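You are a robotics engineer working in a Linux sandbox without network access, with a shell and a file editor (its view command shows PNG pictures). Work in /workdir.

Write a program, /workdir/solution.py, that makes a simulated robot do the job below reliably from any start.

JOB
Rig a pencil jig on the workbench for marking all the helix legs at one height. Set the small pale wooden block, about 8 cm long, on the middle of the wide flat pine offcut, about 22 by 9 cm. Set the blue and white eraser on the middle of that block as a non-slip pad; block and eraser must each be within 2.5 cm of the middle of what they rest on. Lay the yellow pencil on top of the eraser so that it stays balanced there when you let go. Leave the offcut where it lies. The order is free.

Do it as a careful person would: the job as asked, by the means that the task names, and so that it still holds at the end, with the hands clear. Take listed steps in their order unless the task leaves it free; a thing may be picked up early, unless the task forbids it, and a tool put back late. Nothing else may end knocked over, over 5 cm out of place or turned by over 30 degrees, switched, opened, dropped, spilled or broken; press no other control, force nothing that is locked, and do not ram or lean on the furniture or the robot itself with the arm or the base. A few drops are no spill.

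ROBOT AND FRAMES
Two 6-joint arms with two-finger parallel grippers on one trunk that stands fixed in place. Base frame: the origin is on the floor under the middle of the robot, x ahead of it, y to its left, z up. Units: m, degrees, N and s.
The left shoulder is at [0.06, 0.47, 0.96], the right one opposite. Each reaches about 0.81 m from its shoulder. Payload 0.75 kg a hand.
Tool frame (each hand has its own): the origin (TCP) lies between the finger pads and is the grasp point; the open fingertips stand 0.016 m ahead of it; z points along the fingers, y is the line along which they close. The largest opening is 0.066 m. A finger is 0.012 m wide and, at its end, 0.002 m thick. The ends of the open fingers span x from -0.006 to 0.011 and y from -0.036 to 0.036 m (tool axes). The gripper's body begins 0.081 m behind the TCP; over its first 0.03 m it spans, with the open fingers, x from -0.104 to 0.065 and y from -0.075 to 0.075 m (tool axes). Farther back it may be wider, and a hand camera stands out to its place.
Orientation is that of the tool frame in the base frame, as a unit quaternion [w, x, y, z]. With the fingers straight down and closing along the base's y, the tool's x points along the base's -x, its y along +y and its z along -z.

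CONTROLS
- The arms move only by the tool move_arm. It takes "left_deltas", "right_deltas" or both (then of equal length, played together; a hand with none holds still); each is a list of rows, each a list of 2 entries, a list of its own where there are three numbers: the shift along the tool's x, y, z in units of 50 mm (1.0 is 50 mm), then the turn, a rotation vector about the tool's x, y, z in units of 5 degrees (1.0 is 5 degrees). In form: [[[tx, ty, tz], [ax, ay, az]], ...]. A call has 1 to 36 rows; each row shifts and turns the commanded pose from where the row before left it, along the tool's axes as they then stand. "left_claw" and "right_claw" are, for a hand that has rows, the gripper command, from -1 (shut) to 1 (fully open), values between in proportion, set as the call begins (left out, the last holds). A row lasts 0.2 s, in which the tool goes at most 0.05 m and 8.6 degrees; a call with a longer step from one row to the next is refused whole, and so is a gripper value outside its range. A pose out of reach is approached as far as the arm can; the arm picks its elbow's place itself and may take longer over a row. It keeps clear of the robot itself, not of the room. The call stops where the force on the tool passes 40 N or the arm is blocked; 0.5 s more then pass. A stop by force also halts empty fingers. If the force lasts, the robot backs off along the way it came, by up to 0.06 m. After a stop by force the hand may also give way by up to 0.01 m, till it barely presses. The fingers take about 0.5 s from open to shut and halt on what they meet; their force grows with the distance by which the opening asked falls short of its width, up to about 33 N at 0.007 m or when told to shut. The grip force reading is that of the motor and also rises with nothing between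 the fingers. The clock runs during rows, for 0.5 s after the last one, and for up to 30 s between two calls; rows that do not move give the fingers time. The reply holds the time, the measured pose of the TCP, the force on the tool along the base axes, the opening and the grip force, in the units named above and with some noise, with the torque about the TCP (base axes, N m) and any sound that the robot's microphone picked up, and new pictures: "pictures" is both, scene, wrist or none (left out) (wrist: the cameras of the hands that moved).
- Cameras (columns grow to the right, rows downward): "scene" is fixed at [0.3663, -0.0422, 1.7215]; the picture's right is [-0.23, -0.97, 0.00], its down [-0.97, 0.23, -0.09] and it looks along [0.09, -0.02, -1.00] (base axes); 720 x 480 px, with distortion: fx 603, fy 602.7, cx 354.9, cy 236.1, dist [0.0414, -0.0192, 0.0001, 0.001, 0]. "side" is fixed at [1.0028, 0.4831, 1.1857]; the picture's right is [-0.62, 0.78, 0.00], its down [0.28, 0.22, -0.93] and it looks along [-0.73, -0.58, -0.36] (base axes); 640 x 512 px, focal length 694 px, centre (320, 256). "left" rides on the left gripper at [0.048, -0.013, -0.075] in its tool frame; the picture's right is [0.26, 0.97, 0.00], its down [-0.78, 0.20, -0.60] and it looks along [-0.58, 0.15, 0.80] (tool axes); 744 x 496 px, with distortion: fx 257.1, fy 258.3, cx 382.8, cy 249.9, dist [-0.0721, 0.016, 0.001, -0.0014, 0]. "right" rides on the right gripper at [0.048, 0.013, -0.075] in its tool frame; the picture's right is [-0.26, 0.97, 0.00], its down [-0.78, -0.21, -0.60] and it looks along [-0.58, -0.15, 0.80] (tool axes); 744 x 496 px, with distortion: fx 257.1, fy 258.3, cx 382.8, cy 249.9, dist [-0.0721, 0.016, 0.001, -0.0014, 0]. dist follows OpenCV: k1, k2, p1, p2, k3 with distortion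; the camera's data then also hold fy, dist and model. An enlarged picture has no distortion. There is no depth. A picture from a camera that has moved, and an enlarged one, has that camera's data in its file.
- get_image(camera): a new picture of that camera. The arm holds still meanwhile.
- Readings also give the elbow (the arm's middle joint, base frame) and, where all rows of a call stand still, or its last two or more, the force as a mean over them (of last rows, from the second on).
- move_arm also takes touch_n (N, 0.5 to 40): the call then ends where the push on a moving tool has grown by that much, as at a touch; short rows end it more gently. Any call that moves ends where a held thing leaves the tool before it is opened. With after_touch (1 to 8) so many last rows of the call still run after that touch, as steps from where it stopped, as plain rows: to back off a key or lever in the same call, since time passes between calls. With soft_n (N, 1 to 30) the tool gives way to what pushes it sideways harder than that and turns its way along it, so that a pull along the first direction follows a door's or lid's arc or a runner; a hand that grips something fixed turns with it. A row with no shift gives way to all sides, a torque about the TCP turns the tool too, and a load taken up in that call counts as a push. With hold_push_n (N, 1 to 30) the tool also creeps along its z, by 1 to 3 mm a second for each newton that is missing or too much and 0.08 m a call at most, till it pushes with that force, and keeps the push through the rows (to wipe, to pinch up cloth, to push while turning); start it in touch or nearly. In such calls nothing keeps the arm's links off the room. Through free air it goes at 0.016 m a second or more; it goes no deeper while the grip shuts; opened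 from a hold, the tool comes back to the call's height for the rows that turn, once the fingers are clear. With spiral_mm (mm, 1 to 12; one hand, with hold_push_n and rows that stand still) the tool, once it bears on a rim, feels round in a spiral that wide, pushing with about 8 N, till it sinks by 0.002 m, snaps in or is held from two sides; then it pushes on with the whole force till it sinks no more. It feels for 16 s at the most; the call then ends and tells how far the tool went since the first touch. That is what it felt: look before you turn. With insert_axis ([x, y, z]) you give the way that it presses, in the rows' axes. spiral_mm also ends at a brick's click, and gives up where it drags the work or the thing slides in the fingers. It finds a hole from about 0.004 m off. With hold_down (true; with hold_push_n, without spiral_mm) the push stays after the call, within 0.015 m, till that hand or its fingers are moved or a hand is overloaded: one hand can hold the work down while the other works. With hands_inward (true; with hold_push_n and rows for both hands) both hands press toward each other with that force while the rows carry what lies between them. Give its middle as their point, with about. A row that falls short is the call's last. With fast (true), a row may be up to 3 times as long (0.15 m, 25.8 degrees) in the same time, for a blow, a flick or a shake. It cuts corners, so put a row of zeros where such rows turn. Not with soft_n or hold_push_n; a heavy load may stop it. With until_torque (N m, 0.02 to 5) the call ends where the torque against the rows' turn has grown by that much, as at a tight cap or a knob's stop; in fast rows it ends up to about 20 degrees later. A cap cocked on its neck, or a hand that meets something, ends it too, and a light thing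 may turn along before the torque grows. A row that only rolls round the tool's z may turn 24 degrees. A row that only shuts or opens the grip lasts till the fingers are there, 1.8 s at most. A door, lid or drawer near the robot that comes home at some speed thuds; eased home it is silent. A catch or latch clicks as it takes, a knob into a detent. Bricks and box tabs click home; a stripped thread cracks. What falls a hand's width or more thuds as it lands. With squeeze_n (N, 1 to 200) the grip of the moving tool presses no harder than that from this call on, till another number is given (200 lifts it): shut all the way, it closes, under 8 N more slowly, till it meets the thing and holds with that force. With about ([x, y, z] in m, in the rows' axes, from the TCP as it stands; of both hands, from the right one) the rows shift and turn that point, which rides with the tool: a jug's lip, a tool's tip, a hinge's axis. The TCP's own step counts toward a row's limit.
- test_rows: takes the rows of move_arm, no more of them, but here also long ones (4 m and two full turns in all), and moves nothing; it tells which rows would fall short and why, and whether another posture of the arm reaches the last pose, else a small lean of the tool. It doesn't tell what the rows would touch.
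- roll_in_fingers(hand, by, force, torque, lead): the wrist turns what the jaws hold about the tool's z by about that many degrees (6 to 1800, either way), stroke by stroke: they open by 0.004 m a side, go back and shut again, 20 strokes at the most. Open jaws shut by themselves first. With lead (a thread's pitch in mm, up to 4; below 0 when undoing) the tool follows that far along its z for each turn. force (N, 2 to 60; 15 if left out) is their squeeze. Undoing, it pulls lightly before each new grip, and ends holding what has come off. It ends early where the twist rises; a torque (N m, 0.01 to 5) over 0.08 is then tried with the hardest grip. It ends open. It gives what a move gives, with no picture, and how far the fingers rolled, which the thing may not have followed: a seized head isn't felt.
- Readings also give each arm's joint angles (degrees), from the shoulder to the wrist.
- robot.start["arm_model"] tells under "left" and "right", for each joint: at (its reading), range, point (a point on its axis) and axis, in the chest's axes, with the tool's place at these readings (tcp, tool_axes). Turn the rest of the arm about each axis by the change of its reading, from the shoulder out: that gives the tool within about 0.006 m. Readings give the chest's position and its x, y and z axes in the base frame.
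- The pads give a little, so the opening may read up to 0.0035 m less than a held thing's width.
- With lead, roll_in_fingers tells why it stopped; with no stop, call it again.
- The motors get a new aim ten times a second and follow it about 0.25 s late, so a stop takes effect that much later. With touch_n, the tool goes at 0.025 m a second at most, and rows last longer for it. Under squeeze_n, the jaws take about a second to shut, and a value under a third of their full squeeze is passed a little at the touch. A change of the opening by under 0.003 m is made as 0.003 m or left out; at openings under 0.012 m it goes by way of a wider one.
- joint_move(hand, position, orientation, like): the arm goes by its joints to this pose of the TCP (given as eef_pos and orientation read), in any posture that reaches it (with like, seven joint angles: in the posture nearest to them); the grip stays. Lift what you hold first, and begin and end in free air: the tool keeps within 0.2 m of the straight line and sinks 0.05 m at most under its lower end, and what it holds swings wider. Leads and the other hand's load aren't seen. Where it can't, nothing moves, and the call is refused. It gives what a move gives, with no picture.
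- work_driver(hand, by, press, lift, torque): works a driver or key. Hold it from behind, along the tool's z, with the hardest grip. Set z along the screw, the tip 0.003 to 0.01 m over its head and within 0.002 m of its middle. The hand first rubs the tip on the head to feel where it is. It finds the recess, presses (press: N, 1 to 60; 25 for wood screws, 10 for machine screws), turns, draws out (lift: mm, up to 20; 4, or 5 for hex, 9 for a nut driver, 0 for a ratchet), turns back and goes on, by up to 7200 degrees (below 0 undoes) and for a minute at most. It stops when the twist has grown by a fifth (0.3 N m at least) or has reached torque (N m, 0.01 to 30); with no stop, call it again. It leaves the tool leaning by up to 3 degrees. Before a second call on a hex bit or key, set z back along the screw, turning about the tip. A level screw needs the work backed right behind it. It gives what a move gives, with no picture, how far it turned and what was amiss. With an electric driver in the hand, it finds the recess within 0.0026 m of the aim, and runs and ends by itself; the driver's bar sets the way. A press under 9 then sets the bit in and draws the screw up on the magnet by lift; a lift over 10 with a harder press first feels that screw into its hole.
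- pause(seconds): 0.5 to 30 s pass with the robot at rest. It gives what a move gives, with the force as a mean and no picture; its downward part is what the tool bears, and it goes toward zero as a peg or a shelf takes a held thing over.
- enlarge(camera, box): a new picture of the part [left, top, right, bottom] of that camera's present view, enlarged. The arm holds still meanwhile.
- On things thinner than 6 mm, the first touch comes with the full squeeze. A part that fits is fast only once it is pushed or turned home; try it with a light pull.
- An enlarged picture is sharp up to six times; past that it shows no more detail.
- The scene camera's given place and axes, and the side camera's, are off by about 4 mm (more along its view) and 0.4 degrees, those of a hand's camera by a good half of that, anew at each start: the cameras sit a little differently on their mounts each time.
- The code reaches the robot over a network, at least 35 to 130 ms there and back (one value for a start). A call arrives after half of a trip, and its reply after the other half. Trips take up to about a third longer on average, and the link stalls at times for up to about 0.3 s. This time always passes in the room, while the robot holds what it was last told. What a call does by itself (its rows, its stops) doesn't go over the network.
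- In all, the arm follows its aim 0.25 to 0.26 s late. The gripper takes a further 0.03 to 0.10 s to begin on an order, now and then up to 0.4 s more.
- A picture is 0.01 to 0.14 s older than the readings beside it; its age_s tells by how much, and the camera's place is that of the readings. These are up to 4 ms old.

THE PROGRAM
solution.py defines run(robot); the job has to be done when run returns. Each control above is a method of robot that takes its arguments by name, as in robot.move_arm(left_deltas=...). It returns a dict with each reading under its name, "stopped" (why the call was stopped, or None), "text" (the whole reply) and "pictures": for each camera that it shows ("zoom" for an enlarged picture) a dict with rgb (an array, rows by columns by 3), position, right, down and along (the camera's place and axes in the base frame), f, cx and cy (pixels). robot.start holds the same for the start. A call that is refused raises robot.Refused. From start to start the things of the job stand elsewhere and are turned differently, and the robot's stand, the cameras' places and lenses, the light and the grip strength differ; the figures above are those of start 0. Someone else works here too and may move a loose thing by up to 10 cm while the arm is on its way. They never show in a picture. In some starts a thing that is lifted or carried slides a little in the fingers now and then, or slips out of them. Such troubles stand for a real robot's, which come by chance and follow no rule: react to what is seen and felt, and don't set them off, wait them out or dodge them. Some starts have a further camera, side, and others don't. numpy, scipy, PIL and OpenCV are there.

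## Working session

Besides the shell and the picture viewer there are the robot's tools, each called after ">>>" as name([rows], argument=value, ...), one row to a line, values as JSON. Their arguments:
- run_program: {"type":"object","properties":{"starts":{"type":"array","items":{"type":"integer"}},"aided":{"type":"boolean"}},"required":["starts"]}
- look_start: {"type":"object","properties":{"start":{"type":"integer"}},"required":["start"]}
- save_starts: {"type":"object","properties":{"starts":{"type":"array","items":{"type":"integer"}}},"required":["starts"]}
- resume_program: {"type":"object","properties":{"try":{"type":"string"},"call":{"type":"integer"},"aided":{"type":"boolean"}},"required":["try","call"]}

Start 0 reads:
time: 0.0
left_eef_pos: [0.3426, 0.0892, 1.0086]
left_orientation: [-0.004, 0.0, 1.0, 0.005]
left_wrist_force: [-0.8, 0.4, 1.3]
left_ft_torque: [0.08, 0.02, 0.01]
left_grip_width: 0.0659
left_grasp_force: 0.0
left_joint angles: [53.4, 24.1, 0.0, 66.1, 0.1, 90.6, 53.3]
left_elbow: [0.165, 0.328, 1.209]
right_eef_pos: [0.3556, -0.2202, 1.015]
right_orientation: [-0.004, 0.0, 1.0, -0.004]
right_wrist_force: [0.5, 0.1, 0.1]
right_ft_torque: [0.03, -0.01, 0.03]
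right_grip_width: 0.0659
right_grasp_force: 0.2
right_joint angles: [40.2, 6.2, 0.0, 90.9, 0.0, 83.6, 40.2]
right_elbow: [0.1301, -0.4111, 1.2519]
chest position: [-0.0, -0.0001, 0.9599]
chest axes: [[1.0, 0.0, 0.0], [0.0, 1.0, 0.0], [0.0, 0.0, 1.0]]
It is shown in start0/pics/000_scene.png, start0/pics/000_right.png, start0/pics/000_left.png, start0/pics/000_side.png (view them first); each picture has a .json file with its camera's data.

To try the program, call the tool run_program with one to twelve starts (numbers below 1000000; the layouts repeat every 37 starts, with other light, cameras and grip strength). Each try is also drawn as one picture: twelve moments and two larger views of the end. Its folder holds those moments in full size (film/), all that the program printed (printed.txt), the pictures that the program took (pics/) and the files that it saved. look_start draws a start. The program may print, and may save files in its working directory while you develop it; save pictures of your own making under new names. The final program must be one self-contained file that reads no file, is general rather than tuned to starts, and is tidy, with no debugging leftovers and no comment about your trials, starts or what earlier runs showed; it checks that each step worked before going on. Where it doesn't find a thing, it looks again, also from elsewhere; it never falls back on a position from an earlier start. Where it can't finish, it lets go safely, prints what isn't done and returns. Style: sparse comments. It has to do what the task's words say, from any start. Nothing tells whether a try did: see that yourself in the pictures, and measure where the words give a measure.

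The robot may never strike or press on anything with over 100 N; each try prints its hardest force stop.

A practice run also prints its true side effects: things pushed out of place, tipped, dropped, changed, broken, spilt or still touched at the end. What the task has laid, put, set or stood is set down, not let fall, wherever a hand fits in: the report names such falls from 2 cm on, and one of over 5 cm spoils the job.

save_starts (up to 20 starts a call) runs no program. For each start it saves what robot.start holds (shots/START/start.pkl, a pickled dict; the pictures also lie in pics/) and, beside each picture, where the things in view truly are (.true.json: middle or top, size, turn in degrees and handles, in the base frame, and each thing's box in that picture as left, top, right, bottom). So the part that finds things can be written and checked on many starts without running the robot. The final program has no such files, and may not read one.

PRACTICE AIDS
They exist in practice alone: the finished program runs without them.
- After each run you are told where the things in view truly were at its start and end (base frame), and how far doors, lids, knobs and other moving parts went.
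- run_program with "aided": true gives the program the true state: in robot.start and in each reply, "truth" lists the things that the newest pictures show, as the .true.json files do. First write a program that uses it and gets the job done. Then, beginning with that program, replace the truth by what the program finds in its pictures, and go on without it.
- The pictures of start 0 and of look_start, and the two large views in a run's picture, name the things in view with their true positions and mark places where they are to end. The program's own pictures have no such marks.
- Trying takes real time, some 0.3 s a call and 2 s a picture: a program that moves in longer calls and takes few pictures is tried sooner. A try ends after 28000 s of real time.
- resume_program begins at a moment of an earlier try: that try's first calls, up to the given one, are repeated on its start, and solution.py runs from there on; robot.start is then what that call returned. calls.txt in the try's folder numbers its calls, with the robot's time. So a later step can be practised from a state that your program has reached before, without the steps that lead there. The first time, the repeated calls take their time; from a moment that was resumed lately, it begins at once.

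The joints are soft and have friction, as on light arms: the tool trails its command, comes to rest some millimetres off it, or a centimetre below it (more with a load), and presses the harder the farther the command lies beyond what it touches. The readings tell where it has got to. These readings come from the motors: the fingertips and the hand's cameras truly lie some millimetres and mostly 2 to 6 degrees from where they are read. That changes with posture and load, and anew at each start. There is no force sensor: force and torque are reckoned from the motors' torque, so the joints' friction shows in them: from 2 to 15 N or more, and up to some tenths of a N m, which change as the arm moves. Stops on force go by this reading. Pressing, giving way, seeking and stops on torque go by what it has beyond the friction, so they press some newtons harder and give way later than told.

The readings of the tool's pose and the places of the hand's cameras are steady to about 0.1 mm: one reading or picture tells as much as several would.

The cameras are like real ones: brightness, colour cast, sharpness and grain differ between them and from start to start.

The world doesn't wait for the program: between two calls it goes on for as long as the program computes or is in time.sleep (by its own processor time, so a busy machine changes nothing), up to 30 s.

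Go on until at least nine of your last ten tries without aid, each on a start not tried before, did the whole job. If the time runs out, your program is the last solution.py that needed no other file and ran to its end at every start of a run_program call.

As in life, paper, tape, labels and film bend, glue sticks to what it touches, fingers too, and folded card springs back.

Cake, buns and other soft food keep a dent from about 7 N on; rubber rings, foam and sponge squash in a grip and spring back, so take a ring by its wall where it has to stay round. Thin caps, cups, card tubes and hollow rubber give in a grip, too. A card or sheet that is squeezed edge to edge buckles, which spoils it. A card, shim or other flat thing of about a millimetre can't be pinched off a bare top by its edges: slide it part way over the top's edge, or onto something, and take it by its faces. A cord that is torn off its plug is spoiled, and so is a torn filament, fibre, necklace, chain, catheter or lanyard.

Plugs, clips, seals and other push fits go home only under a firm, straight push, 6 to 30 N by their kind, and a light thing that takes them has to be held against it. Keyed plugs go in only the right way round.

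```bash
cd /workdir; ls -laR . | head -50; nproc; free -g; python3 -c "import sys, cv2, scipy, numpy; print(sys.version, cv2.__version__, scipy.__version__, numpy.__version__)"; cat start0/pics/*.json
```

```text
.:
total 16
drwxr-xr-x  4 agent agent 4096 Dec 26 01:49 .
drwxr-xr-x 22 root  root  4096 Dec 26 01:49 ..
drwxr-xr-x  2 agent agent 4096 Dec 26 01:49 pics
drwxr-xr-x  3 agent agent 4096 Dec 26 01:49 start0

./pics:
total 8
drwxr-xr-x 2 agent agent 4096 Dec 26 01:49 .
drwxr-xr-x 4 agent agent 4096 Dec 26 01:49 ..

./start0:
total 12
drwxr-xr-x 3 agent agent 4096 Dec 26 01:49 .
drwxr-xr-x 4 agent agent 4096 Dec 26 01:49 ..
drwxr-xr-x 2 agent agent 4096 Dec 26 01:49 pics

./start0/pics:
total 1844
drwxr-xr-x 2 agent agent   4096 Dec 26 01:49 .
drwxr-xr-x 3 agent agent   4096 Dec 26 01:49 ..
-rw-r--r-- 1 agent agent    275 Jan  1  1970 000_left.json
-rw-r--r-- 1 agent agent 541322 Jan  1  1970 000_left.png
-rw-r--r-- 1 agent agent    277 Jan  1  1970 000_right.json
-rw-r--r-- 1 agent agent 492888 Jan  1  1970 000_right.png
-rw-r--r-- 1 agent agent    277 Jan  1  1970 000_scene.json
-rw-r--r-- 1 agent agent 398109 Jan  1  1970 000_scene.png
-rw-r--r-- 1 agent agent    198 Jan  1  1970 000_side.json
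-rw-r--r-- 1 agent agent 421124 Jan  1  1970 000_side.png
2
               total        used        free      shared  buff/cache   available
Mem:               3           0           3           0           0           3
Swap:              0           0           0
3.13.15 (main, Aug  5 2026, 12:25:43) [GCC 15.3.0] 4.12.0 1.16.1 2.3.5
{"position": [0.2933, 0.0768, 1.0835], "right": [-0.2569, 0.9663, 0.0126], "down": [0.7799, 0.1996, 0.5932], "along": [0.5707, 0.1623, -0.8049], "f": 257.1, "cx": 382.8, "cy": 249.9, "fy": 258.3, "dist": [-0.0721, 0.016, 0.001, -0.0014, 0], "model": "radial", "age_s": 0.042}{"position": [0.3084, -0.2073, 1.0895], "right": [0.2542, 0.9671, -0.0094], "down": [0.7804, -0.1995, 0.5926], "along": [0.5712, -0.158, -0.8055], "f": 257.1, "cx": 382.8, "cy": 249.9, "fy": 258.3, "dist": [-0.0721, 0.016, 0.001, -0.0014, 0], "model": "radial", "age_s": 0.024}{"position": [0.3663, -0.0422, 1.7215], "right": [-0.2328, -0.9725, 0.0], "down": [-0.9684, 0.2319, -0.0914], "along": [0.0889, -0.0213, -0.9958], "f": 603.0, "cx": 354.9, "cy": 236.1, "fy": 602.7, "dist": [0.0414, -0.0192, 0.0001, 0.001, 0], "model": "radial", "age_s": 0.024}{"position": [1.0028, 0.4831, 1.1857], "right": [-0.6242, 0.7813, 0.0], "down": [0.2787, 0.2227, -0.9342], "along": [-0.7299, -0.5831, -0.3567], "f": 693.9, "cx": 320.0, "cy": 256.0, "age_s": 0.052}
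```

View /workdir/start0/pics/000_scene.png

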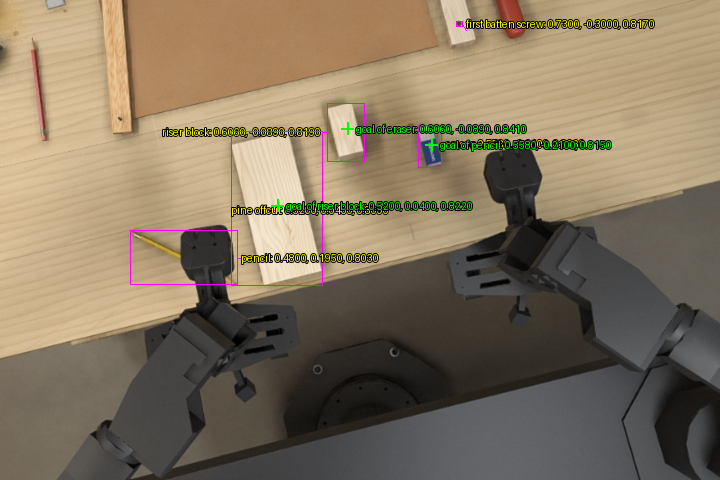

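View /workdir/start0/pics/000_right.png

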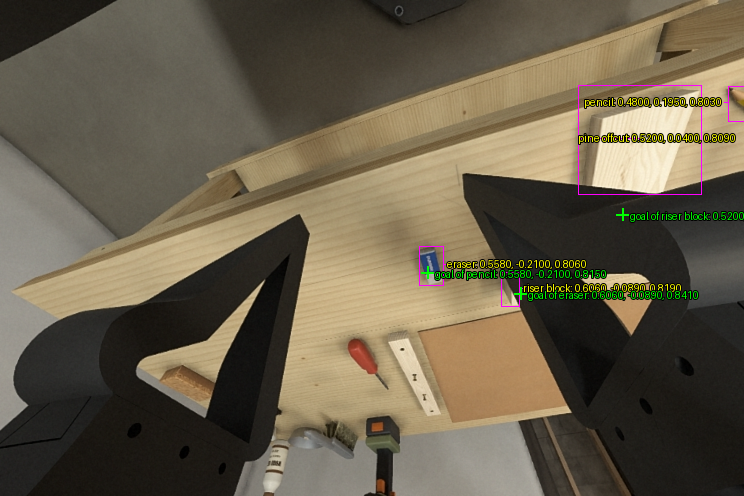

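View /workdir/start0/pics/000_left.png

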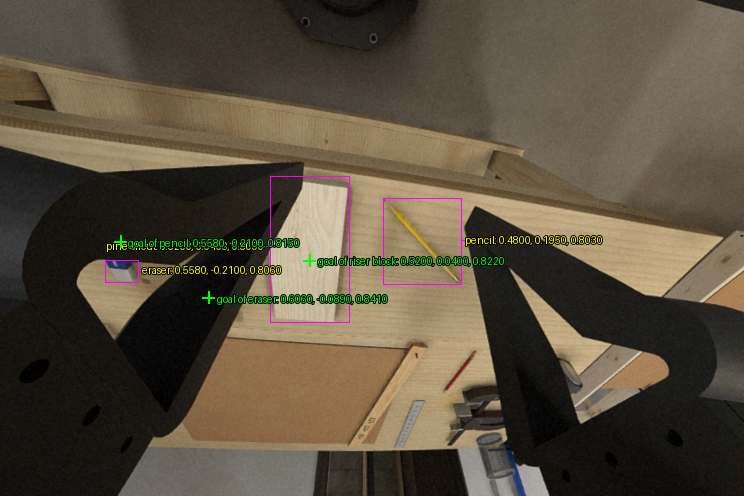

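View /workdir/start0/pics/000_side.png

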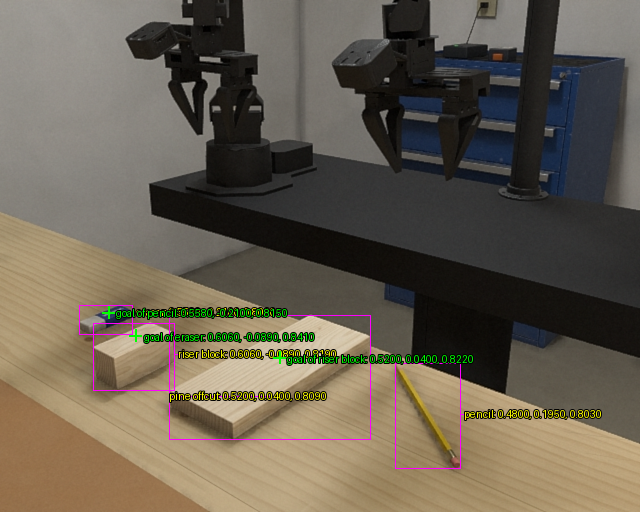

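>>> save_starts(starts=[0,1,2,3,4,5,6,7,8,9,10,11,12,13,14,15,16,17,18,19])

```text
shots/0: start.pkl, pics/000_scene.true.json, pics/000_right.true.json, pics/000_left.true.json, pics/000_side.true.json
shots/1: start.pkl, pics/000_scene.true.json, pics/000_right.true.json, pics/000_left.true.json, pics/000_side.true.json
shots/2: start.pkl, pics/000_scene.true.json, pics/000_right.true.json, pics/000_left.true.json, pics/000_side.true.json
shots/3: start.pkl, pics/000_scene.true.json, pics/000_right.true.json, pics/000_left.true.json, pics/000_side.true.json
shots/4: start.pkl, pics/000_scene.true.json, pics/000_right.true.json, pics/000_left.true.json, pics/000_side.true.json
shots/5: start.pkl, pics/000_scene.true.json, pics/000_right.true.json, pics/000_left.true.json, pics/000_side.true.json
shots/6: start.pkl, pics/000_scene.true.json, pics/000_right.true.json, pics/000_left.true.json, pics/000_side.true.json
shots/7: start.pkl, pics/000_scene.true.json, pics/000_right.true.json, pics/000_left.true.json, pics/000_side.true.json
shots/8: start.pkl, pics/000_scene.true.json, pics/000_right.true.json, pics/000_left.true.json, pics/000_side.true.json
shots/9: start.pkl, pics/000_scene.true.json, pics/000_right.true.json, pics/000_left.true.json, pics/000_side.true.json
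shots/10: start.pkl, pics/000_scene.true.json, pics/000_right.true.json, pics/000_left.true.json, pics/000_side.true.json
shots/11: start.pkl, pics/000_scene.true.json, pics/000_right.true.json, pics/000_left.true.json, pics/000_side.true.json
shots/12: start.pkl, pics/000_scene.true.json, pics/000_right.true.json, pics/000_left.true.json, pics/000_side.true.json
shots/13: start.pkl, pics/000_scene.true.json, pics/000_right.true.json, pics/000_left.true.json, pics/000_side.true.json
shots/14: start.pkl, pics/000_scene.true.json, pics/000_right.true.json, pics/000_left.true.json, pics/000_side.true.json
shots/15: start.pkl, pics/000_scene.true.json, pics/000_right.true.json, pics/000_left.true.json, pics/000_side.true.json
shots/16: start.pkl, pics/000_scene.true.json, pics/000_right.true.json, pics/000_left.true.json, pics/000_side.true.json
shots/17: start.pkl, pics/000_scene.true.json, pics/000_right.true.json, pics/000_left.true.json, pics/000_side.true.json
shots/18: start.pkl, pics/000_scene.true.json, pics/000_right.true.json, pics/000_left.true.json, pics/000_side.true.json
shots/19: start.pkl, pics/000_scene.true.json, pics/000_right.true.json, pics/000_left.true.json, pics/000_side.true.json
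```

```bash
cd /workdir; ls shots/0 shots/0/pics; cat shots/0/pics/000_scene.true.json; echo; python3 -c "
import pickle
d=pickle.load(open('shots/0/start.pkl','rb'))
for k,v in d.items():
    if k=='pictures':
        for c,p in v.items(): print(c,{a:(b if a!='rgb' else b.shape) for a,b in p.items()})
    else: print(k,repr(v))
"
```

```text
shots/0:
pics
start.pkl

shots/0/pics:
000_left.json
000_left.png
000_left.true.json
000_right.json
000_right.png
000_right.true.json
000_scene.json
000_scene.png
000_scene.true.json
000_side.json
000_side.png
000_side.true.json
{"time_s": 0.0, "things": [{"name": "riser block", "centre": [0.606, -0.089, 0.819], "size": [0.076, 0.038, 0.038], "yaw": 0.0, "tilt": 0, "foot_top_z": [0.8, 0.838], "box": [327, 103, 364, 161]}, {"name": "pine offcut", "centre": [0.52, 0.04, 0.809], "size": [0.22, 0.089, 0.019], "yaw": 0.0, "tilt": 0, "foot_top_z": [0.8, 0.819], "box": [231, 131, 322, 285]}, {"name": "eraser", "centre": [0.558, -0.21, 0.806], "size": [0.062, 0.022, 0.012], "yaw": 0.0, "tilt": 0, "foot_top_z": [0.8, 0.812], "box": [418, 125, 441, 167]}, {"name": "pencil", "centre": [0.48, 0.195, 0.803], "size": [0.18, 0.008, 0.007], "yaw": -130.0, "tilt": 0, "foot_top_z": [0.8, 0.807], "box": [130, 230, 237, 284]}, {"name": "first batten screw", "centre": [0.73, -0.3, 0.817], "moves": "turns", "axis": [0.0, 0.0, 1.0], "pivot": [0.73, -0.3, 0.819], "now": -0.0, "shut_open": [0.0, 1800.0], "box": [456, 21, 462, 26]}]}
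stopped None
text 'time: 0.0\nleft_eef_pos: [0.3426, 0.0892, 1.0086]\nleft_orientation: [-0.004, 0.0, 1.0, 0.005]\nleft_wrist_force: [-0.8, 0.4, 1.3]\nleft_ft_torque: [0.08, 0.02, 0.01]\nleft_grip_width: 0.0659\nleft_grasp_force: 0.0\nleft_joint angles: [53.4, 24.1, 0.0, 66.1, 0.1, 90.6, 53.3]\nleft_elbow: [0.165, 0.328, 1.209]\nright_eef_pos: [0.3556, -0.2202, 1.015]\nright_orientation: [-0.004, 0.0, 1.0, -0.004]\nright_wrist_force: [0.5, 0.1, 0.1]\nright_ft_torque: [0.03, -0.01, 0.03]\nright_grip_width: 0.0659\nright_grasp_force: 0.2\nright_joint angles: [40.2, 6.2, 0.0, 90.9, 0.0, 83.6, 40.2]\nright_elbow: [0.1301, -0.4111, 1.2519]\nchest position: [-0.0, -0.0001, 0.9599]\nchest axes: [[1.0, 0.0, 0.0], [0.0, 1.0, 0.0], [0.0, 0.0, 1.0]]'
time 0.0
left_eef_pos [0.3426, 0.0892, 1.0086]
left_orientation [-0.004, 0.0, 1.0, 0.005]
left_wrist_force [-0.8, 0.4, 1.3]
left_ft_torque [0.08, 0.02, 0.01]
left_grip_width 0.0659
left_grasp_force 0.0
left_joint angles [53.4, 24.1, 0.0, 66.1, 0.1, 90.6, 53.3]
left_elbow [0.165, 0.328, 1.209]
right_eef_pos [0.3556, -0.2202, 1.015]
right_orientation [-0.004, 0.0, 1.0, -0.004]
right_wrist_force [0.5, 0.1, 0.1]
right_ft_torque [0.03, -0.01, 0.03]
right_grip_width 0.0659
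right_grasp_force 0.2
right_joint angles [40.2, 6.2, 0.0, 90.9, 0.0, 83.6, 40.2]
right_elbow [0.1301, -0.4111, 1.2519]
chest position [-0.0, -0.0001, 0.9599]
chest axes [[1.0, 0.0, 0.0], [0.0, 1.0, 0.0], [0.0, 0.0, 1.0]]
scene {'position': array([ 0.3663, -0.0422,  1.7215]), 'right': array([-0.2328, -0.9725,  0.    ]), 'down': array([-0.9684,  0.2319, -0.0914]), 'along': array([ 0.0889, -0.0213, -0.9958]), 'f': 603.0, 'cx': 354.9, 'cy': 236.1, 'fy': 602.7, 'dist': array([ 0.0414, -0.0192,  0.0001,  0.001 ,  0.    ]), 'model': 'radial', 'age_s': 0.024, 'rgb': (480, 720, 3)}
right {'position': array([ 0.3084, -0.2073,  1.0895]), 'right': array([ 0.2542,  0.9671, -0.0094]), 'down': array([ 0.7804, -0.1995,  0.5926]), 'along': array([ 0.5712, -0.158 , -0.8055]), 'f': 257.1, 'cx': 382.8, 'cy': 249.9, 'fy': 258.3, 'dist': array([-0.0721,  0.016 ,  0.001 , -0.0014,  0.    ]), 'model': 'radial', 'age_s': 0.024, 'rgb': (496, 744, 3)}
left {'position': array([0.2933, 0.0768, 1.0835]), 'right': array([-0.2569,  0.9663,  0.0126]), 'down': array([0.7799, 0.1996, 0.5932]), 'along': array([ 0.5707,  0.1623, -0.8049]), 'f': 257.1, 'cx': 382.8, 'cy': 249.9, 'fy': 258.3, 'dist': array([-0.0721,  0.016 ,  0.001 , -0.0014,  0.    ]), 'model': 'radial', 'age_s': 0.042, 'rgb': (496, 744, 3)}
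side {'position': array([1.0028, 0.4831, 1.1857]), 'right': array([-0.6242,  0.7813,  0.    ]), 'down': array([ 0.2787,  0.2227, -0.9342]), 'along': array([-0.7299, -0.5831, -0.3567]), 'f': 693.9, 'cx': 320.0, 'cy': 256.0, 'age_s': 0.052, 'rgb': (512, 640, 3)}
arm_model {'left': {'at': [53.41, 24.12, 0.0, 66.12, 0.05, 90.59, 53.33], 'range': [[-175.0, 175.0], [-104.0, 70.0], [0.0, 0.0], [2.0, 178.0], [-175.0, 175.0], [-105.0, 126.0], [-175.0, 175.0]], 'point': [[0.06, 0.47, -0.048], [0.06, 0.47, 0.0], [0.06, 0.47, 0.0], [0.1655, 0.3279, 0.2495], [0.2847, 0.1674, 0.2486], [0.3443, 0.0871, 0.2482], [0.3433, 0.0882, 0.1435]], 'axis': [[0.0, 0.0, -1.0], [0.8029, 0.5961, 0.0], [0.0, 0.0, 0.0], [0.8029, 0.5961, 0.0], [-0.5961, 0.8029, 0.0041], [0.8029, 0.5962, -0.0009], [0.0094, -0.011, 0.9999]], 'slides': [False, False, False, False, False, False, False], 'tcp': [0.3425, 0.0893, 0.0485], 'tool_axes': [[-1.0, 0.0005, 0.0086], [0.0006, 0.9999, 0.011], [-0.0086, 0.011, -0.9999]]}, 'right': {'at': [40.24, 6.22, 0.0, 90.89, -0.02, 83.59, 40.17], 'range': [[-175.0, 175.0], [-104.0, 70.0], [0.0, 0.0], [2.0, 178.0], [-175.0, 175.0], [-105.0, 126.0], [-175.0, 175.0]], 'point': [[0.06, -0.47, -0.0481], [0.06, -0.47, 0.0], [0.06, -0.47, 0.0], [0.13, -0.4108, 0.2918], [0.2815, -0.2826, 0.2671], [0.3572, -0.2185, 0.2547], [0.3563, -0.2193, 0.15]], 'axis': [[0.0, 0.0, 1.0], [-0.6459, 0.7634, 0.0], [0.0, 0.0, 0.0], [-0.6459, 0.7634, 0.0], [0.7575, 0.641, -0.1237], [-0.646, 0.7634, -0.0003], [-0.0091, -0.0081, -0.9999]], 'slides': [False, False, False, False, False, False, False], 'tcp': [0.3555, -0.2201, 0.055], 'tool_axes': [[-1.0, -0.0003, 0.0083], [-0.0004, 1.0, -0.0081], [-0.0083, -0.0081, -0.9999]]}}
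```

>>> save_starts(starts=[20,21,22,23,24,25,26,27,28,29,30,31,32,33,34,35,36])

```text
shots/20: start.pkl, pics/000_scene.true.json, pics/000_right.true.json, pics/000_left.true.json, pics/000_side.true.json
shots/21: start.pkl, pics/000_scene.true.json, pics/000_right.true.json, pics/000_left.true.json, pics/000_side.true.json
shots/22: start.pkl, pics/000_scene.true.json, pics/000_right.true.json, pics/000_left.true.json, pics/000_side.true.json
shots/23: start.pkl, pics/000_scene.true.json, pics/000_right.true.json, pics/000_left.true.json, pics/000_side.true.json
shots/24: start.pkl, pics/000_scene.true.json, pics/000_right.true.json, pics/000_left.true.json, pics/000_side.true.json
shots/25: start.pkl, pics/000_scene.true.json, pics/000_right.true.json, pics/000_left.true.json, pics/000_side.true.json
shots/26: start.pkl, pics/000_scene.true.json, pics/000_right.true.json, pics/000_left.true.json, pics/000_side.true.json
shots/27: start.pkl, pics/000_scene.true.json, pics/000_right.true.json, pics/000_left.true.json, pics/000_side.true.json
shots/28: start.pkl, pics/000_scene.true.json, pics/000_right.true.json, pics/000_left.true.json, pics/000_side.true.json
shots/29: start.pkl, pics/000_scene.true.json, pics/000_right.true.json, pics/000_left.true.json, pics/000_side.true.json
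shots/30: start.pkl, pics/000_scene.true.json, pics/000_right.true.json, pics/000_left.true.json, pics/000_side.true.json
shots/31: start.pkl, pics/000_scene.true.json, pics/000_right.true.json, pics/000_left.true.json, pics/000_side.true.json
shots/32: start.pkl, pics/000_scene.true.json, pics/000_right.true.json, pics/000_left.true.json, pics/000_side.true.json
shots/33: start.pkl, pics/000_scene.true.json, pics/000_right.true.json, pics/000_left.true.json, pics/000_side.true.json
shots/34: start.pkl, pics/000_scene.true.json, pics/000_right.true.json, pics/000_left.true.json, pics/000_side.true.json
shots/35: start.pkl, pics/000_scene.true.json, pics/000_right.true.json, pics/000_left.true.json, pics/000_side.true.json
shots/36: start.pkl, pics/000_scene.true.json, pics/000_right.true.json, pics/000_left.true.json, pics/000_side.true.json
```

```bash
cd /workdir; mkdir -p dev; cat > dev/summ.py <<'E'
import json,pickle,glob,numpy as np,cv2
for s in range(37):
    th={}
    for f in glob.glob(f'shots/{s}/pics/*.true.json'):
        for t in json.load(open(f))['things']: th[t['name']]=t
    d=pickle.load(open(f'shots/{s}/start.pkl','rb'))
    o=f'{s:2d} '
    for n in ['pine offcut','riser block','eraser','pencil']:
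        t=th.get(n)
        o+=f"| {t['centre']} {t['yaw']:6.1f} " if t else '| none '
    print(o, [n for n in th if n not in ['pine offcut','riser block','eraser','pencil']], list(d['pictures']))
print()
for s in range(37):
    th={}
    for f in glob.glob(f'shots/{s}/pics/*.true.json'):
        for t in json.load(open(f))['things']: th[t['name']]=t
    d=pickle.load(open(f'shots/{s}/start.pkl','rb'))
    p=d['pictures']['scene']
    print(s,[th[n]['size'] for n in ['pine offcut','riser block','eraser','pencil'] if n in th],p['position'],p['along'],p['f'],d['left_eef_pos'],d['right_eef_pos'],d['chest position'])
for k in range(0,37,6):
    ims=[]
    for s in range(k,k+6):
        im=cv2.imread(f'shots/{min(s,36)}/pics/000_scene.png'); cv2.putText(im,str(s),(10,470),0,1,(0,0,255),2); ims.append(im)
    cv2.imwrite(f'dev/m{k}.png',np.vstack([np.hstack(ims[0:2]),np.hstack(ims[2:4]),np.hstack(ims[4:6])]))
E
python3 dev/summ.py
```

```text
 0 | [0.52, 0.04, 0.809]    0.0 | [0.606, -0.089, 0.819]    0.0 | [0.558, -0.21, 0.806]    0.0 | [0.48, 0.195, 0.803] -130.0  ['first batten screw'] ['scene', 'right', 'left', 'side']
 1 | [0.586, -0.05, 0.809]   -2.0 | [0.637, -0.212, 0.819]    0.0 | [0.468, -0.215, 0.806]    0.0 | [0.542, 0.143, 0.803]  146.0  ['square-tip screwdriver'] ['scene', 'right', 'left', 'side']
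 2 | [0.522, 0.103, 0.809]   40.0 | [0.504, -0.068, 0.819]    0.0 | [0.598, -0.257, 0.806]    0.0 | [0.471, 0.292, 0.803] -158.0  [] ['scene', 'right', 'left', 'side']
 3 | [0.492, 0.03, 0.809]    3.0 | [0.652, -0.134, 0.819]    0.0 | [0.476, -0.057, 0.806]    0.0 | [0.472, 0.193, 0.803]  111.0  [] ['scene', 'right', 'left', 'side']
 4 | [0.527, 0.151, 0.809]   -9.0 | [0.497, -0.006, 0.819]    0.0 | [0.443, 0.042, 0.806]    0.0 | [0.548, 0.317, 0.803]  149.0  [] ['scene', 'right', 'left', 'side']
 5 | [0.554, 0.188, 0.809]  -96.0 | [0.48, -0.013, 0.819]    0.0 | [0.566, -0.217, 0.806]    0.0 | [0.448, 0.237, 0.803]  -79.0  [] ['scene', 'right', 'left', 'side']
 6 | [0.518, 0.217, 0.809]    3.0 | [0.499, 0.108, 0.819]    0.0 | [0.503, -0.139, 0.806]    0.0 | [0.474, 0.334, 0.803]    0.0  [] ['scene', 'right', 'left', 'side']
 7 | [0.519, 0.155, 0.809]   11.0 | [0.522, -0.01, 0.819]    0.0 | [0.488, -0.079, 0.806]    0.0 | [0.558, 0.368, 0.803]    2.0  [] ['scene', 'right', 'left', 'side']
 8 | [0.549, 0.029, 0.809]  171.0 | [0.501, -0.096, 0.819]    0.0 | [0.651, -0.101, 0.806]    0.0 | [0.488, 0.264, 0.803]   77.0  [] ['scene', 'right', 'left', 'side']
 9 | [0.547, 0.169, 0.809]   15.0 | [0.624, 0.036, 0.819]    0.0 | [0.612, -0.07, 0.806]    0.0 | [0.552, 0.282, 0.803] -170.0  [] ['scene', 'right', 'left', 'side']
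10 | [0.531, 0.112, 0.809] -177.0 | [0.564, 0.024, 0.819]    0.0 | [0.5, -0.038, 0.806]    0.0 | [0.528, 0.304, 0.803]  159.0  [] ['scene', 'right', 'left', 'side']
11 | [0.581, 0.023, 0.809]   86.0 | [0.648, -0.137, 0.819]    0.0 | [0.425, -0.168, 0.806]    0.0 | [0.444, 0.206, 0.803]  -73.0  ['first batten screw', 'square-tip screwdriver'] ['scene', 'right', 'left', 'side']
12 | [0.471, 0.247, 0.809] -122.0 | [0.435, 0.043, 0.819]    0.0 | [0.457, -0.132, 0.806]    0.0 | [0.79, 0.455, 0.803]   -5.0  [] ['scene', 'right', 'left', 'side']
13 | [0.538, 0.072, 0.809]  130.0 | [0.614, -0.075, 0.819]    0.0 | [0.625, -0.124, 0.806]    0.0 | [0.598, 0.314, 0.803]    5.0  [] ['scene', 'right', 'left', 'side']
14 | [0.578, 0.018, 0.809]  164.0 | [0.467, -0.099, 0.819]    0.0 | [0.644, -0.113, 0.806]    0.0 | [0.478, 0.224, 0.803]    2.0  [] ['scene', 'right', 'left', 'side']
15 | [0.535, 0.136, 0.809]    4.0 | [0.612, -0.051, 0.819]    0.0 | [0.501, 0.054, 0.806]    0.0 | [0.507, 0.308, 0.803]  163.0  ['sanding block'] ['scene', 'right', 'left', 'side']
16 | [0.493, -0.082, 0.809]   25.0 | [0.667, -0.186, 0.819]    0.0 | [0.423, -0.267, 0.806]    0.0 | [0.479, 0.061, 0.803]   -7.0  ['square-tip screwdriver'] ['scene', 'right', 'left', 'side']
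17 | [0.606, 0.135, 0.809] -164.0 | [0.517, 0.017, 0.819]    0.0 | [0.619, -0.141, 0.806]    0.0 | [0.593, 0.338, 0.803]  142.0  [] ['scene', 'right', 'left', 'side']
18 | [0.555, -0.047, 0.809]  170.0 | [0.641, -0.178, 0.819]    0.0 | [0.637, -0.232, 0.806]    0.0 | [0.504, 0.155, 0.803]  167.0  [] ['scene', 'right', 'left', 'side']
19 | [0.533, -0.048, 0.809]    8.0 | [0.651, -0.167, 0.819]    0.0 | [0.581, -0.313, 0.806]    0.0 | [0.494, 0.115, 0.803]  -95.0  [] ['scene', 'right', 'left', 'side']
20 | [0.579, 0.137, 0.809]    6.0 | [0.451, -0.034, 0.819]    0.0 | [0.571, -0.14, 0.806]    0.0 | [0.534, 0.285, 0.803]  -39.0  [] ['scene', 'right', 'left', 'side']
21 | [0.549, 0.02, 0.809]  -22.0 | [0.521, -0.187, 0.819]    0.0 | [0.683, -0.166, 0.806]    0.0 | [0.668, 0.219, 0.803]   95.0  [] ['scene', 'right', 'left', 'side']
22 | [0.613, 0.05, 0.809]   16.0 | [0.611, -0.058, 0.819]    0.0 | [0.6, -0.239, 0.806]    0.0 | [0.604, 0.203, 0.803]   14.0  [] ['scene', 'right', 'left', 'side']
23 | [0.531, 0.166, 0.809]  173.0 | [0.494, -0.005, 0.819]    0.0 | [0.592, -0.008, 0.806]    0.0 | [0.495, 0.326, 0.803] -120.0  [] ['scene', 'right', 'left', 'side']
24 | [0.5, 0.057, 0.809]  -14.0 | [0.63, -0.069, 0.819]    0.0 | [0.504, -0.284, 0.806]    0.0 | [0.54, 0.209, 0.803]  133.0  [] ['scene', 'right', 'left', 'side']
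25 | [0.474, 0.036, 0.809]  -78.0 | [0.601, -0.021, 0.819]    0.0 | [0.425, -0.143, 0.806]    0.0 | [0.603, 0.241, 0.803] -131.0  ['square-tip screwdriver'] ['scene', 'right', 'left', 'side']
26 | [0.591, 0.024, 0.809] -178.0 | [0.481, -0.092, 0.819]    0.0 | [0.677, -0.184, 0.806]    0.0 | [0.592, 0.251, 0.803]   -7.0  [] ['scene', 'right', 'left', 'side']
27 | [0.539, -0.042, 0.809]  178.0 | [0.626, -0.216, 0.819]    0.0 | [0.493, -0.238, 0.806]    0.0 | [0.483, 0.175, 0.803] -144.0  [] ['scene', 'right', 'left', 'side']
28 | [0.567, 0.132, 0.809]   -2.0 | [0.538, 0.026, 0.819]    0.0 | [0.665, -0.162, 0.806]    0.0 | [0.57, 0.319, 0.803] -131.0  [] ['scene', 'right', 'left', 'side']
29 | [0.57, -0.01, 0.809]    0.0 | [0.546, -0.163, 0.819]    0.0 | [0.68, -0.121, 0.806]    0.0 | [0.636, 0.159, 0.803] -155.0  [] ['scene', 'right', 'left', 'side']
30 | [0.513, 0.121, 0.809]  177.0 | [0.592, 0.011, 0.819]    0.0 | [0.486, -0.052, 0.806]    0.0 | [0.532, 0.254, 0.803]  -41.0  [] ['scene', 'right', 'left', 'side']
31 | [0.592, 0.166, 0.809]    0.0 | [0.612, 0.047, 0.819]    0.0 | [0.587, -0.022, 0.806]    0.0 | [0.44, 0.313, 0.803]  -93.0  ['first batten screw'] ['scene', 'right', 'left', 'side']
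32 | [0.489, -0.048, 0.809]   74.0 | [0.628, -0.112, 0.819]    0.0 | [0.51, -0.19, 0.806]    0.0 | [0.504, 0.291, 0.803]  148.0  [] ['scene', 'right', 'left', 'side']
33 | [0.587, 0.144, 0.809]   10.0 | [0.439, 0.025, 0.819]    0.0 | [0.614, -0.07, 0.806]    0.0 | [0.572, 0.235, 0.803]   -6.0  [] ['scene', 'right', 'left', 'side']
34 | [0.505, 0.181, 0.809]    8.0 | [0.491, 0.081, 0.819]    0.0 | [0.515, -0.076, 0.806]    0.0 | [0.79, 0.505, 0.803]   -5.0  [] ['scene', 'right', 'left', 'side']
35 | [0.514, 0.067, 0.809] -122.0 | [0.451, -0.092, 0.819]    0.0 | [0.658, -0.114, 0.806]    0.0 | [0.571, 0.297, 0.803]  177.0  [] ['scene', 'right', 'left', 'side']
36 | [0.538, 0.17, 0.809]  174.0 | [0.598, 0.036, 0.819]    0.0 | [0.594, -0.164, 0.806]    0.0 | [0.447, 0.332, 0.803]   67.0  [] ['scene', 'right', 'left', 'side']

0 [[0.22, 0.089, 0.019], [0.076, 0.038, 0.038], [0.062, 0.022, 0.012], [0.18, 0.008, 0.007]] [ 0.3663 -0.0422  1.7215] [ 0.0889 -0.0213 -0.9958] 603.0 [0.3426, 0.0892, 1.0086] [0.3556, -0.2202, 1.015] [-0.0, -0.0001, 0.9599]
1 [[0.22, 0.089, 0.019], [0.076, 0.038, 0.038], [0.062, 0.022, 0.012], [0.18, 0.008, 0.007]] [ 0.5933 -0.2488  1.7342] [-0.2046  0.2378 -0.9495] 546.0 [0.345, 0.0787, 0.9877] [0.4526, -0.3305, 1.0176] [0.0001, 0.0, 0.96]
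2 [[0.22, 0.089, 0.019], [0.076, 0.038, 0.038], [0.062, 0.022, 0.012], [0.18, 0.008, 0.007]] [ 0.4873 -0.066   1.7848] [-0.0888  0.1056 -0.9904] 386.1 [0.3367, 0.1087, 0.9889] [0.3348, -0.1155, 0.9888] [0.0003, 0.0001, 0.96]
3 [[0.22, 0.089, 0.019], [0.076, 0.038, 0.038], [0.062, 0.022, 0.012], [0.18, 0.008, 0.007]] [0.5976 0.2062 1.7047] [-0.1159 -0.263  -0.9578] 557.7 [0.3281, 0.1317, 0.9883] [0.377, -0.1809, 0.9889] [-0.0002, -0.0001, 0.9601]
4 [[0.22, 0.089, 0.019], [0.076, 0.038, 0.038], [0.062, 0.022, 0.012], [0.18, 0.008, 0.007]] [0.6212 0.0969 1.7293] [-0.2265  0.0443 -0.973 ] 644.2 [0.3939, 0.3079, 1.035] [0.2808, -0.0739, 1.0665] [-0.0, 0.0001, 0.9599]
5 [[0.22, 0.089, 0.019], [0.076, 0.038, 0.038], [0.062, 0.022, 0.012], [0.18, 0.008, 0.007]] [0.6479 0.0627 1.7418] [-0.2552 -0.0773 -0.9638] 594.8 [0.3832, 0.1671, 0.9895] [0.3384, -0.1026, 1.0227] [0.0, -0.0, 0.9598]
6 [[0.22, 0.089, 0.019], [0.076, 0.038, 0.038], [0.062, 0.022, 0.012], [0.18, 0.008, 0.007]] [0.3326 0.0794 1.7532] [ 0.0546 -0.0086 -0.9985] 644.2 [0.3909, 0.3386, 1.0514] [0.2888, -0.0195, 1.0406] [-0.0001, 0.0, 0.96]
7 [[0.22, 0.089, 0.019], [0.076, 0.038, 0.038], [0.062, 0.022, 0.012], [0.18, 0.008, 0.007]] [0.2407 0.2317 1.7442] [ 0.2291 -0.1456 -0.9625] 644.2 [0.287, 0.208, 1.1123] [0.3374, -0.1068, 0.9878] [0.0, -0.0, 0.9598]
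8 [[0.22, 0.089, 0.019], [0.076, 0.038, 0.038], [0.062, 0.022, 0.012], [0.18, 0.008, 0.007]] [0.4662 0.1529 1.7457] [-0.0224 -0.0976 -0.995 ] 568.3 [0.3316, 0.1244, 0.989] [0.3201, -0.152, 1.0191] [0.0, 0.0001, 0.96]
9 [[0.22, 0.089, 0.019], [0.076, 0.038, 0.038], [0.062, 0.022, 0.012], [0.18, 0.008, 0.007]] [0.4081 0.1408 1.724 ] [ 0.127  -0.0986 -0.987 ] 644.2 [0.3678, 0.1994, 1.0338] [0.3325, -0.1217, 1.0275] [-0.0001, 0.0, 0.9599]
10 [[0.22, 0.089, 0.019], [0.076, 0.038, 0.038], [0.062, 0.022, 0.012], [0.18, 0.008, 0.007]] [0.3865 0.0688 1.7247] [ 0.0242  0.0556 -0.9982] 511.0 [0.3561, 0.2638, 1.0615] [0.3493, -0.0581, 1.0103] [-0.0001, 0.0, 0.96]
11 [[0.22, 0.089, 0.019], [0.076, 0.038, 0.038], [0.062, 0.022, 0.012], [0.18, 0.008, 0.007]] [0.6748 0.0872 1.709 ] [-0.3402 -0.1048 -0.9345] 538.8 [0.3248, 0.1417, 1.0643] [0.4069, -0.2125, 0.9886] [-0.0, -0.0001, 0.9601]
12 [[0.22, 0.089, 0.019], [0.076, 0.038, 0.038], [0.062, 0.022, 0.012], [0.165, 0.008, 0.007]] [ 0.6788 -0.0636  1.7527] [-0.3355  0.1895 -0.9228] 644.2 [0.4688, 0.3569, 1.0097] [0.3425, -0.0898, 1.0367] [0.0, 0.0001, 0.96]
13 [[0.22, 0.089, 0.019], [0.076, 0.038, 0.038], [0.062, 0.022, 0.012], [0.18, 0.008, 0.007]] [ 0.7574 -0.3411  1.9483] [-0.3631  0.166  -0.9169] 503.1 [0.2578, 0.133, 1.1052] [0.3359, -0.7079, 1.0561] [-0.0, -0.0001, 0.96]
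14 [[0.22, 0.089, 0.019], [0.076, 0.038, 0.038], [0.062, 0.022, 0.012], [0.18, 0.008, 0.007]] [0.5568 0.4676 1.9934] [-0.1156 -0.3711 -0.9214] 644.2 [0.3394, 0.0996, 0.9883] [0.2739, -0.0958, 1.0573] [-0.0, -0.0002, 0.96]
15 [[0.22, 0.089, 0.019], [0.076, 0.038, 0.038], [0.062, 0.022, 0.012], [0.18, 0.008, 0.007]] [ 0.3503 -0.1761  1.9646] [ 0.1075  0.2874 -0.9518] 644.2 [0.3407, 0.2422, 1.0521] [0.3581, -0.677, 1.0188] [0.0001, 0.0001, 0.9599]
16 [[0.22, 0.089, 0.019], [0.076, 0.038, 0.038], [0.062, 0.022, 0.012], [0.18, 0.008, 0.007]] [ 0.6162 -0.2716  1.7233] [-0.2386  0.1651 -0.957 ] 587.2 [0.2878, 0.0362, 1.0661] [0.4311, -0.3783, 1.0329] [-0.0001, -0.0, 0.96]
17 [[0.22, 0.089, 0.019], [0.076, 0.038, 0.038], [0.062, 0.022, 0.012], [0.18, 0.008, 0.007]] [0.2866 0.0461 1.757 ] [ 0.23    0.0204 -0.973 ] 644.2 [0.3392, 0.2443, 1.0786] [0.3469, -0.0695, 0.9878] [0.0001, 0.0001, 0.9599]
18 [[0.22, 0.089, 0.019], [0.076, 0.038, 0.038], [0.062, 0.022, 0.012], [0.18, 0.008, 0.007]] [ 0.6993 -0.0902  1.6981] [-0.3098  0.0741 -0.9479] 559.0 [0.2823, 0.0672, 1.065] [0.3543, -0.2226, 1.0481] [0.0, 0.0001, 0.9601]
19 [[0.22, 0.089, 0.019], [0.076, 0.038, 0.038], [0.062, 0.022, 0.012], [0.18, 0.008, 0.007]] [ 0.537  -0.0399  1.7425] [-0.0283 -0.1027 -0.9943] 521.7 [0.3424, 0.0906, 0.9887] [0.3566, -0.275, 1.0603] [0.0, 0.0002, 0.96]
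20 [[0.22, 0.089, 0.019], [0.076, 0.038, 0.038], [0.062, 0.022, 0.012], [0.18, 0.008, 0.007]] [0.5229 0.0937 1.7549] [-0.0914 -0.1066 -0.9901] 452.3 [0.3828, 0.1679, 0.9881] [0.2769, -0.085, 1.0565] [-0.0001, -0.0, 0.9602]
21 [[0.22, 0.089, 0.019], [0.076, 0.038, 0.038], [0.062, 0.022, 0.012], [0.18, 0.008, 0.007]] [0.6951 0.0847 1.7484] [-0.2472 -0.1129 -0.9624] 499.1 [0.3416, 0.0924, 0.9882] [0.3781, -0.179, 0.9891] [-0.0, 0.0001, 0.9601]
22 [[0.22, 0.089, 0.019], [0.076, 0.038, 0.038], [0.062, 0.022, 0.012], [0.18, 0.008, 0.007]] [ 0.5951 -0.1105  1.7422] [-0.1415  0.1163 -0.9831] 562.6 [0.3173, 0.1577, 1.048] [0.3185, -0.1549, 1.0715] [0.0001, -0.0, 0.9601]
23 [[0.22, 0.089, 0.019], [0.076, 0.038, 0.038], [0.062, 0.022, 0.012], [0.18, 0.008, 0.007]] [0.4138 0.3742 1.7013] [ 0.01   -0.2812 -0.9596] 575.2 [0.3065, 0.1784, 1.08] [0.3434, -0.0849, 0.9878] [0.0, 0.0, 0.96]
24 [[0.22, 0.089, 0.019], [0.076, 0.038, 0.038], [0.062, 0.022, 0.012], [0.18, 0.008, 0.007]] [ 0.6237 -0.2398  1.7255] [-0.2459  0.221  -0.9438] 616.4 [0.3266, 0.1369, 1.0299] [0.3227, -0.145, 1.0486] [-0.0001, -0.0, 0.9601]
25 [[0.22, 0.089, 0.019], [0.076, 0.038, 0.038], [0.062, 0.022, 0.012], [0.18, 0.008, 0.007]] [0.4882 0.137  1.7946] [-0.051  -0.1282 -0.9904] 491.4 [0.374, 0.1873, 1.0258] [0.3763, -0.1825, 0.9888] [0.0, -0.0001, 0.96]
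26 [[0.22, 0.089, 0.019], [0.076, 0.038, 0.038], [0.062, 0.022, 0.012], [0.18, 0.008, 0.007]] [ 0.7823 -0.0734  1.7066] [-0.3263  0.138  -0.9351] 550.0 [0.3296, 0.1295, 0.9888] [0.3596, -0.213, 1.043] [0.0, 0.0001, 0.96]
27 [[0.22, 0.089, 0.019], [0.076, 0.038, 0.038], [0.062, 0.022, 0.012], [0.18, 0.008, 0.007]] [ 0.7904 -0.24    1.8955] [-0.3393 -0.0128 -0.9406] 542.5 [0.2838, 0.0603, 1.0659] [0.2753, -0.764, 1.0554] [0.0001, 0.0, 0.9601]
28 [[0.22, 0.089, 0.019], [0.076, 0.038, 0.038], [0.062, 0.022, 0.012], [0.18, 0.008, 0.007]] [0.5679 0.3585 1.7321] [-0.0862 -0.3085 -0.9473] 473.9 [0.3532, 0.2239, 1.0411] [0.3393, -0.1006, 1.0092] [0.0001, -0.0001, 0.9599]
29 [[0.22, 0.089, 0.019], [0.076, 0.038, 0.038], [0.062, 0.022, 0.012], [0.18, 0.008, 0.007]] [ 0.6416 -0.041   1.7321] [-0.1626  0.0557 -0.9851] 644.2 [0.3328, 0.1199, 0.9889] [0.3161, -0.1598, 1.0871] [-0.0001, 0.0, 0.9597]
30 [[0.22, 0.089, 0.019], [0.076, 0.038, 0.038], [0.062, 0.022, 0.012], [0.18, 0.008, 0.007]] [ 0.2524 -0.1707  1.9535] [ 0.1671  0.249  -0.954 ] 644.2 [0.3047, 0.1814, 1.115] [0.3561, -0.6807, 1.0328] [-0.0001, -0.0001, 0.96]
31 [[0.22, 0.089, 0.019], [0.076, 0.038, 0.038], [0.062, 0.022, 0.012], [0.18, 0.008, 0.007]] [0.7031 0.179  1.6707] [-0.3233 -0.0471 -0.9451] 535.6 [0.412, 0.3412, 1.0779] [0.3505, -0.0501, 0.9877] [0.0, 0.0001, 0.9601]
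32 [[0.22, 0.089, 0.019], [0.076, 0.038, 0.038], [0.062, 0.022, 0.012], [0.18, 0.008, 0.007]] [ 0.6687 -0.3228  1.964 ] [-0.2967  0.1077 -0.9489] 500.1 [0.3263, 0.1374, 1.0435] [0.3113, -0.7344, 1.0677] [-0.0, 0.0001, 0.96]
33 [[0.22, 0.089, 0.019], [0.076, 0.038, 0.038], [0.062, 0.022, 0.012], [0.18, 0.008, 0.007]] [0.5816 0.2267 1.7118] [-0.1424 -0.2124 -0.9667] 551.7 [0.3855, 0.2814, 1.073] [0.2835, -0.061, 1.057] [0.0, 0.0001, 0.96]
34 [[0.22, 0.089, 0.019], [0.076, 0.038, 0.038], [0.062, 0.022, 0.012], [0.165, 0.008, 0.007]] [0.5471 0.1321 1.7614] [-0.1552 -0.0316 -0.9874] 644.2 [0.4581, 0.3332, 1.0136] [0.2887, -0.029, 1.0664] [0.0, -0.0001, 0.9601]
35 [[0.22, 0.089, 0.019], [0.076, 0.038, 0.038], [0.062, 0.022, 0.012], [0.18, 0.008, 0.007]] [ 0.5451 -0.1834  1.711 ] [-0.1727  0.2825 -0.9436] 523.2 [0.3296, 0.1303, 1.0532] [0.3333, -0.1191, 0.9882] [-0.0, 0.0001, 0.9599]
36 [[0.22, 0.089, 0.019], [0.076, 0.038, 0.038], [0.062, 0.022, 0.012], [0.18, 0.008, 0.007]] [0.6647 0.1918 1.7405] [-0.2476 -0.1502 -0.9571] 576.2 [0.3084, 0.1745, 1.1074] [0.2827, -0.0642, 1.0468] [-0.0001, -0.0, 0.96]
```

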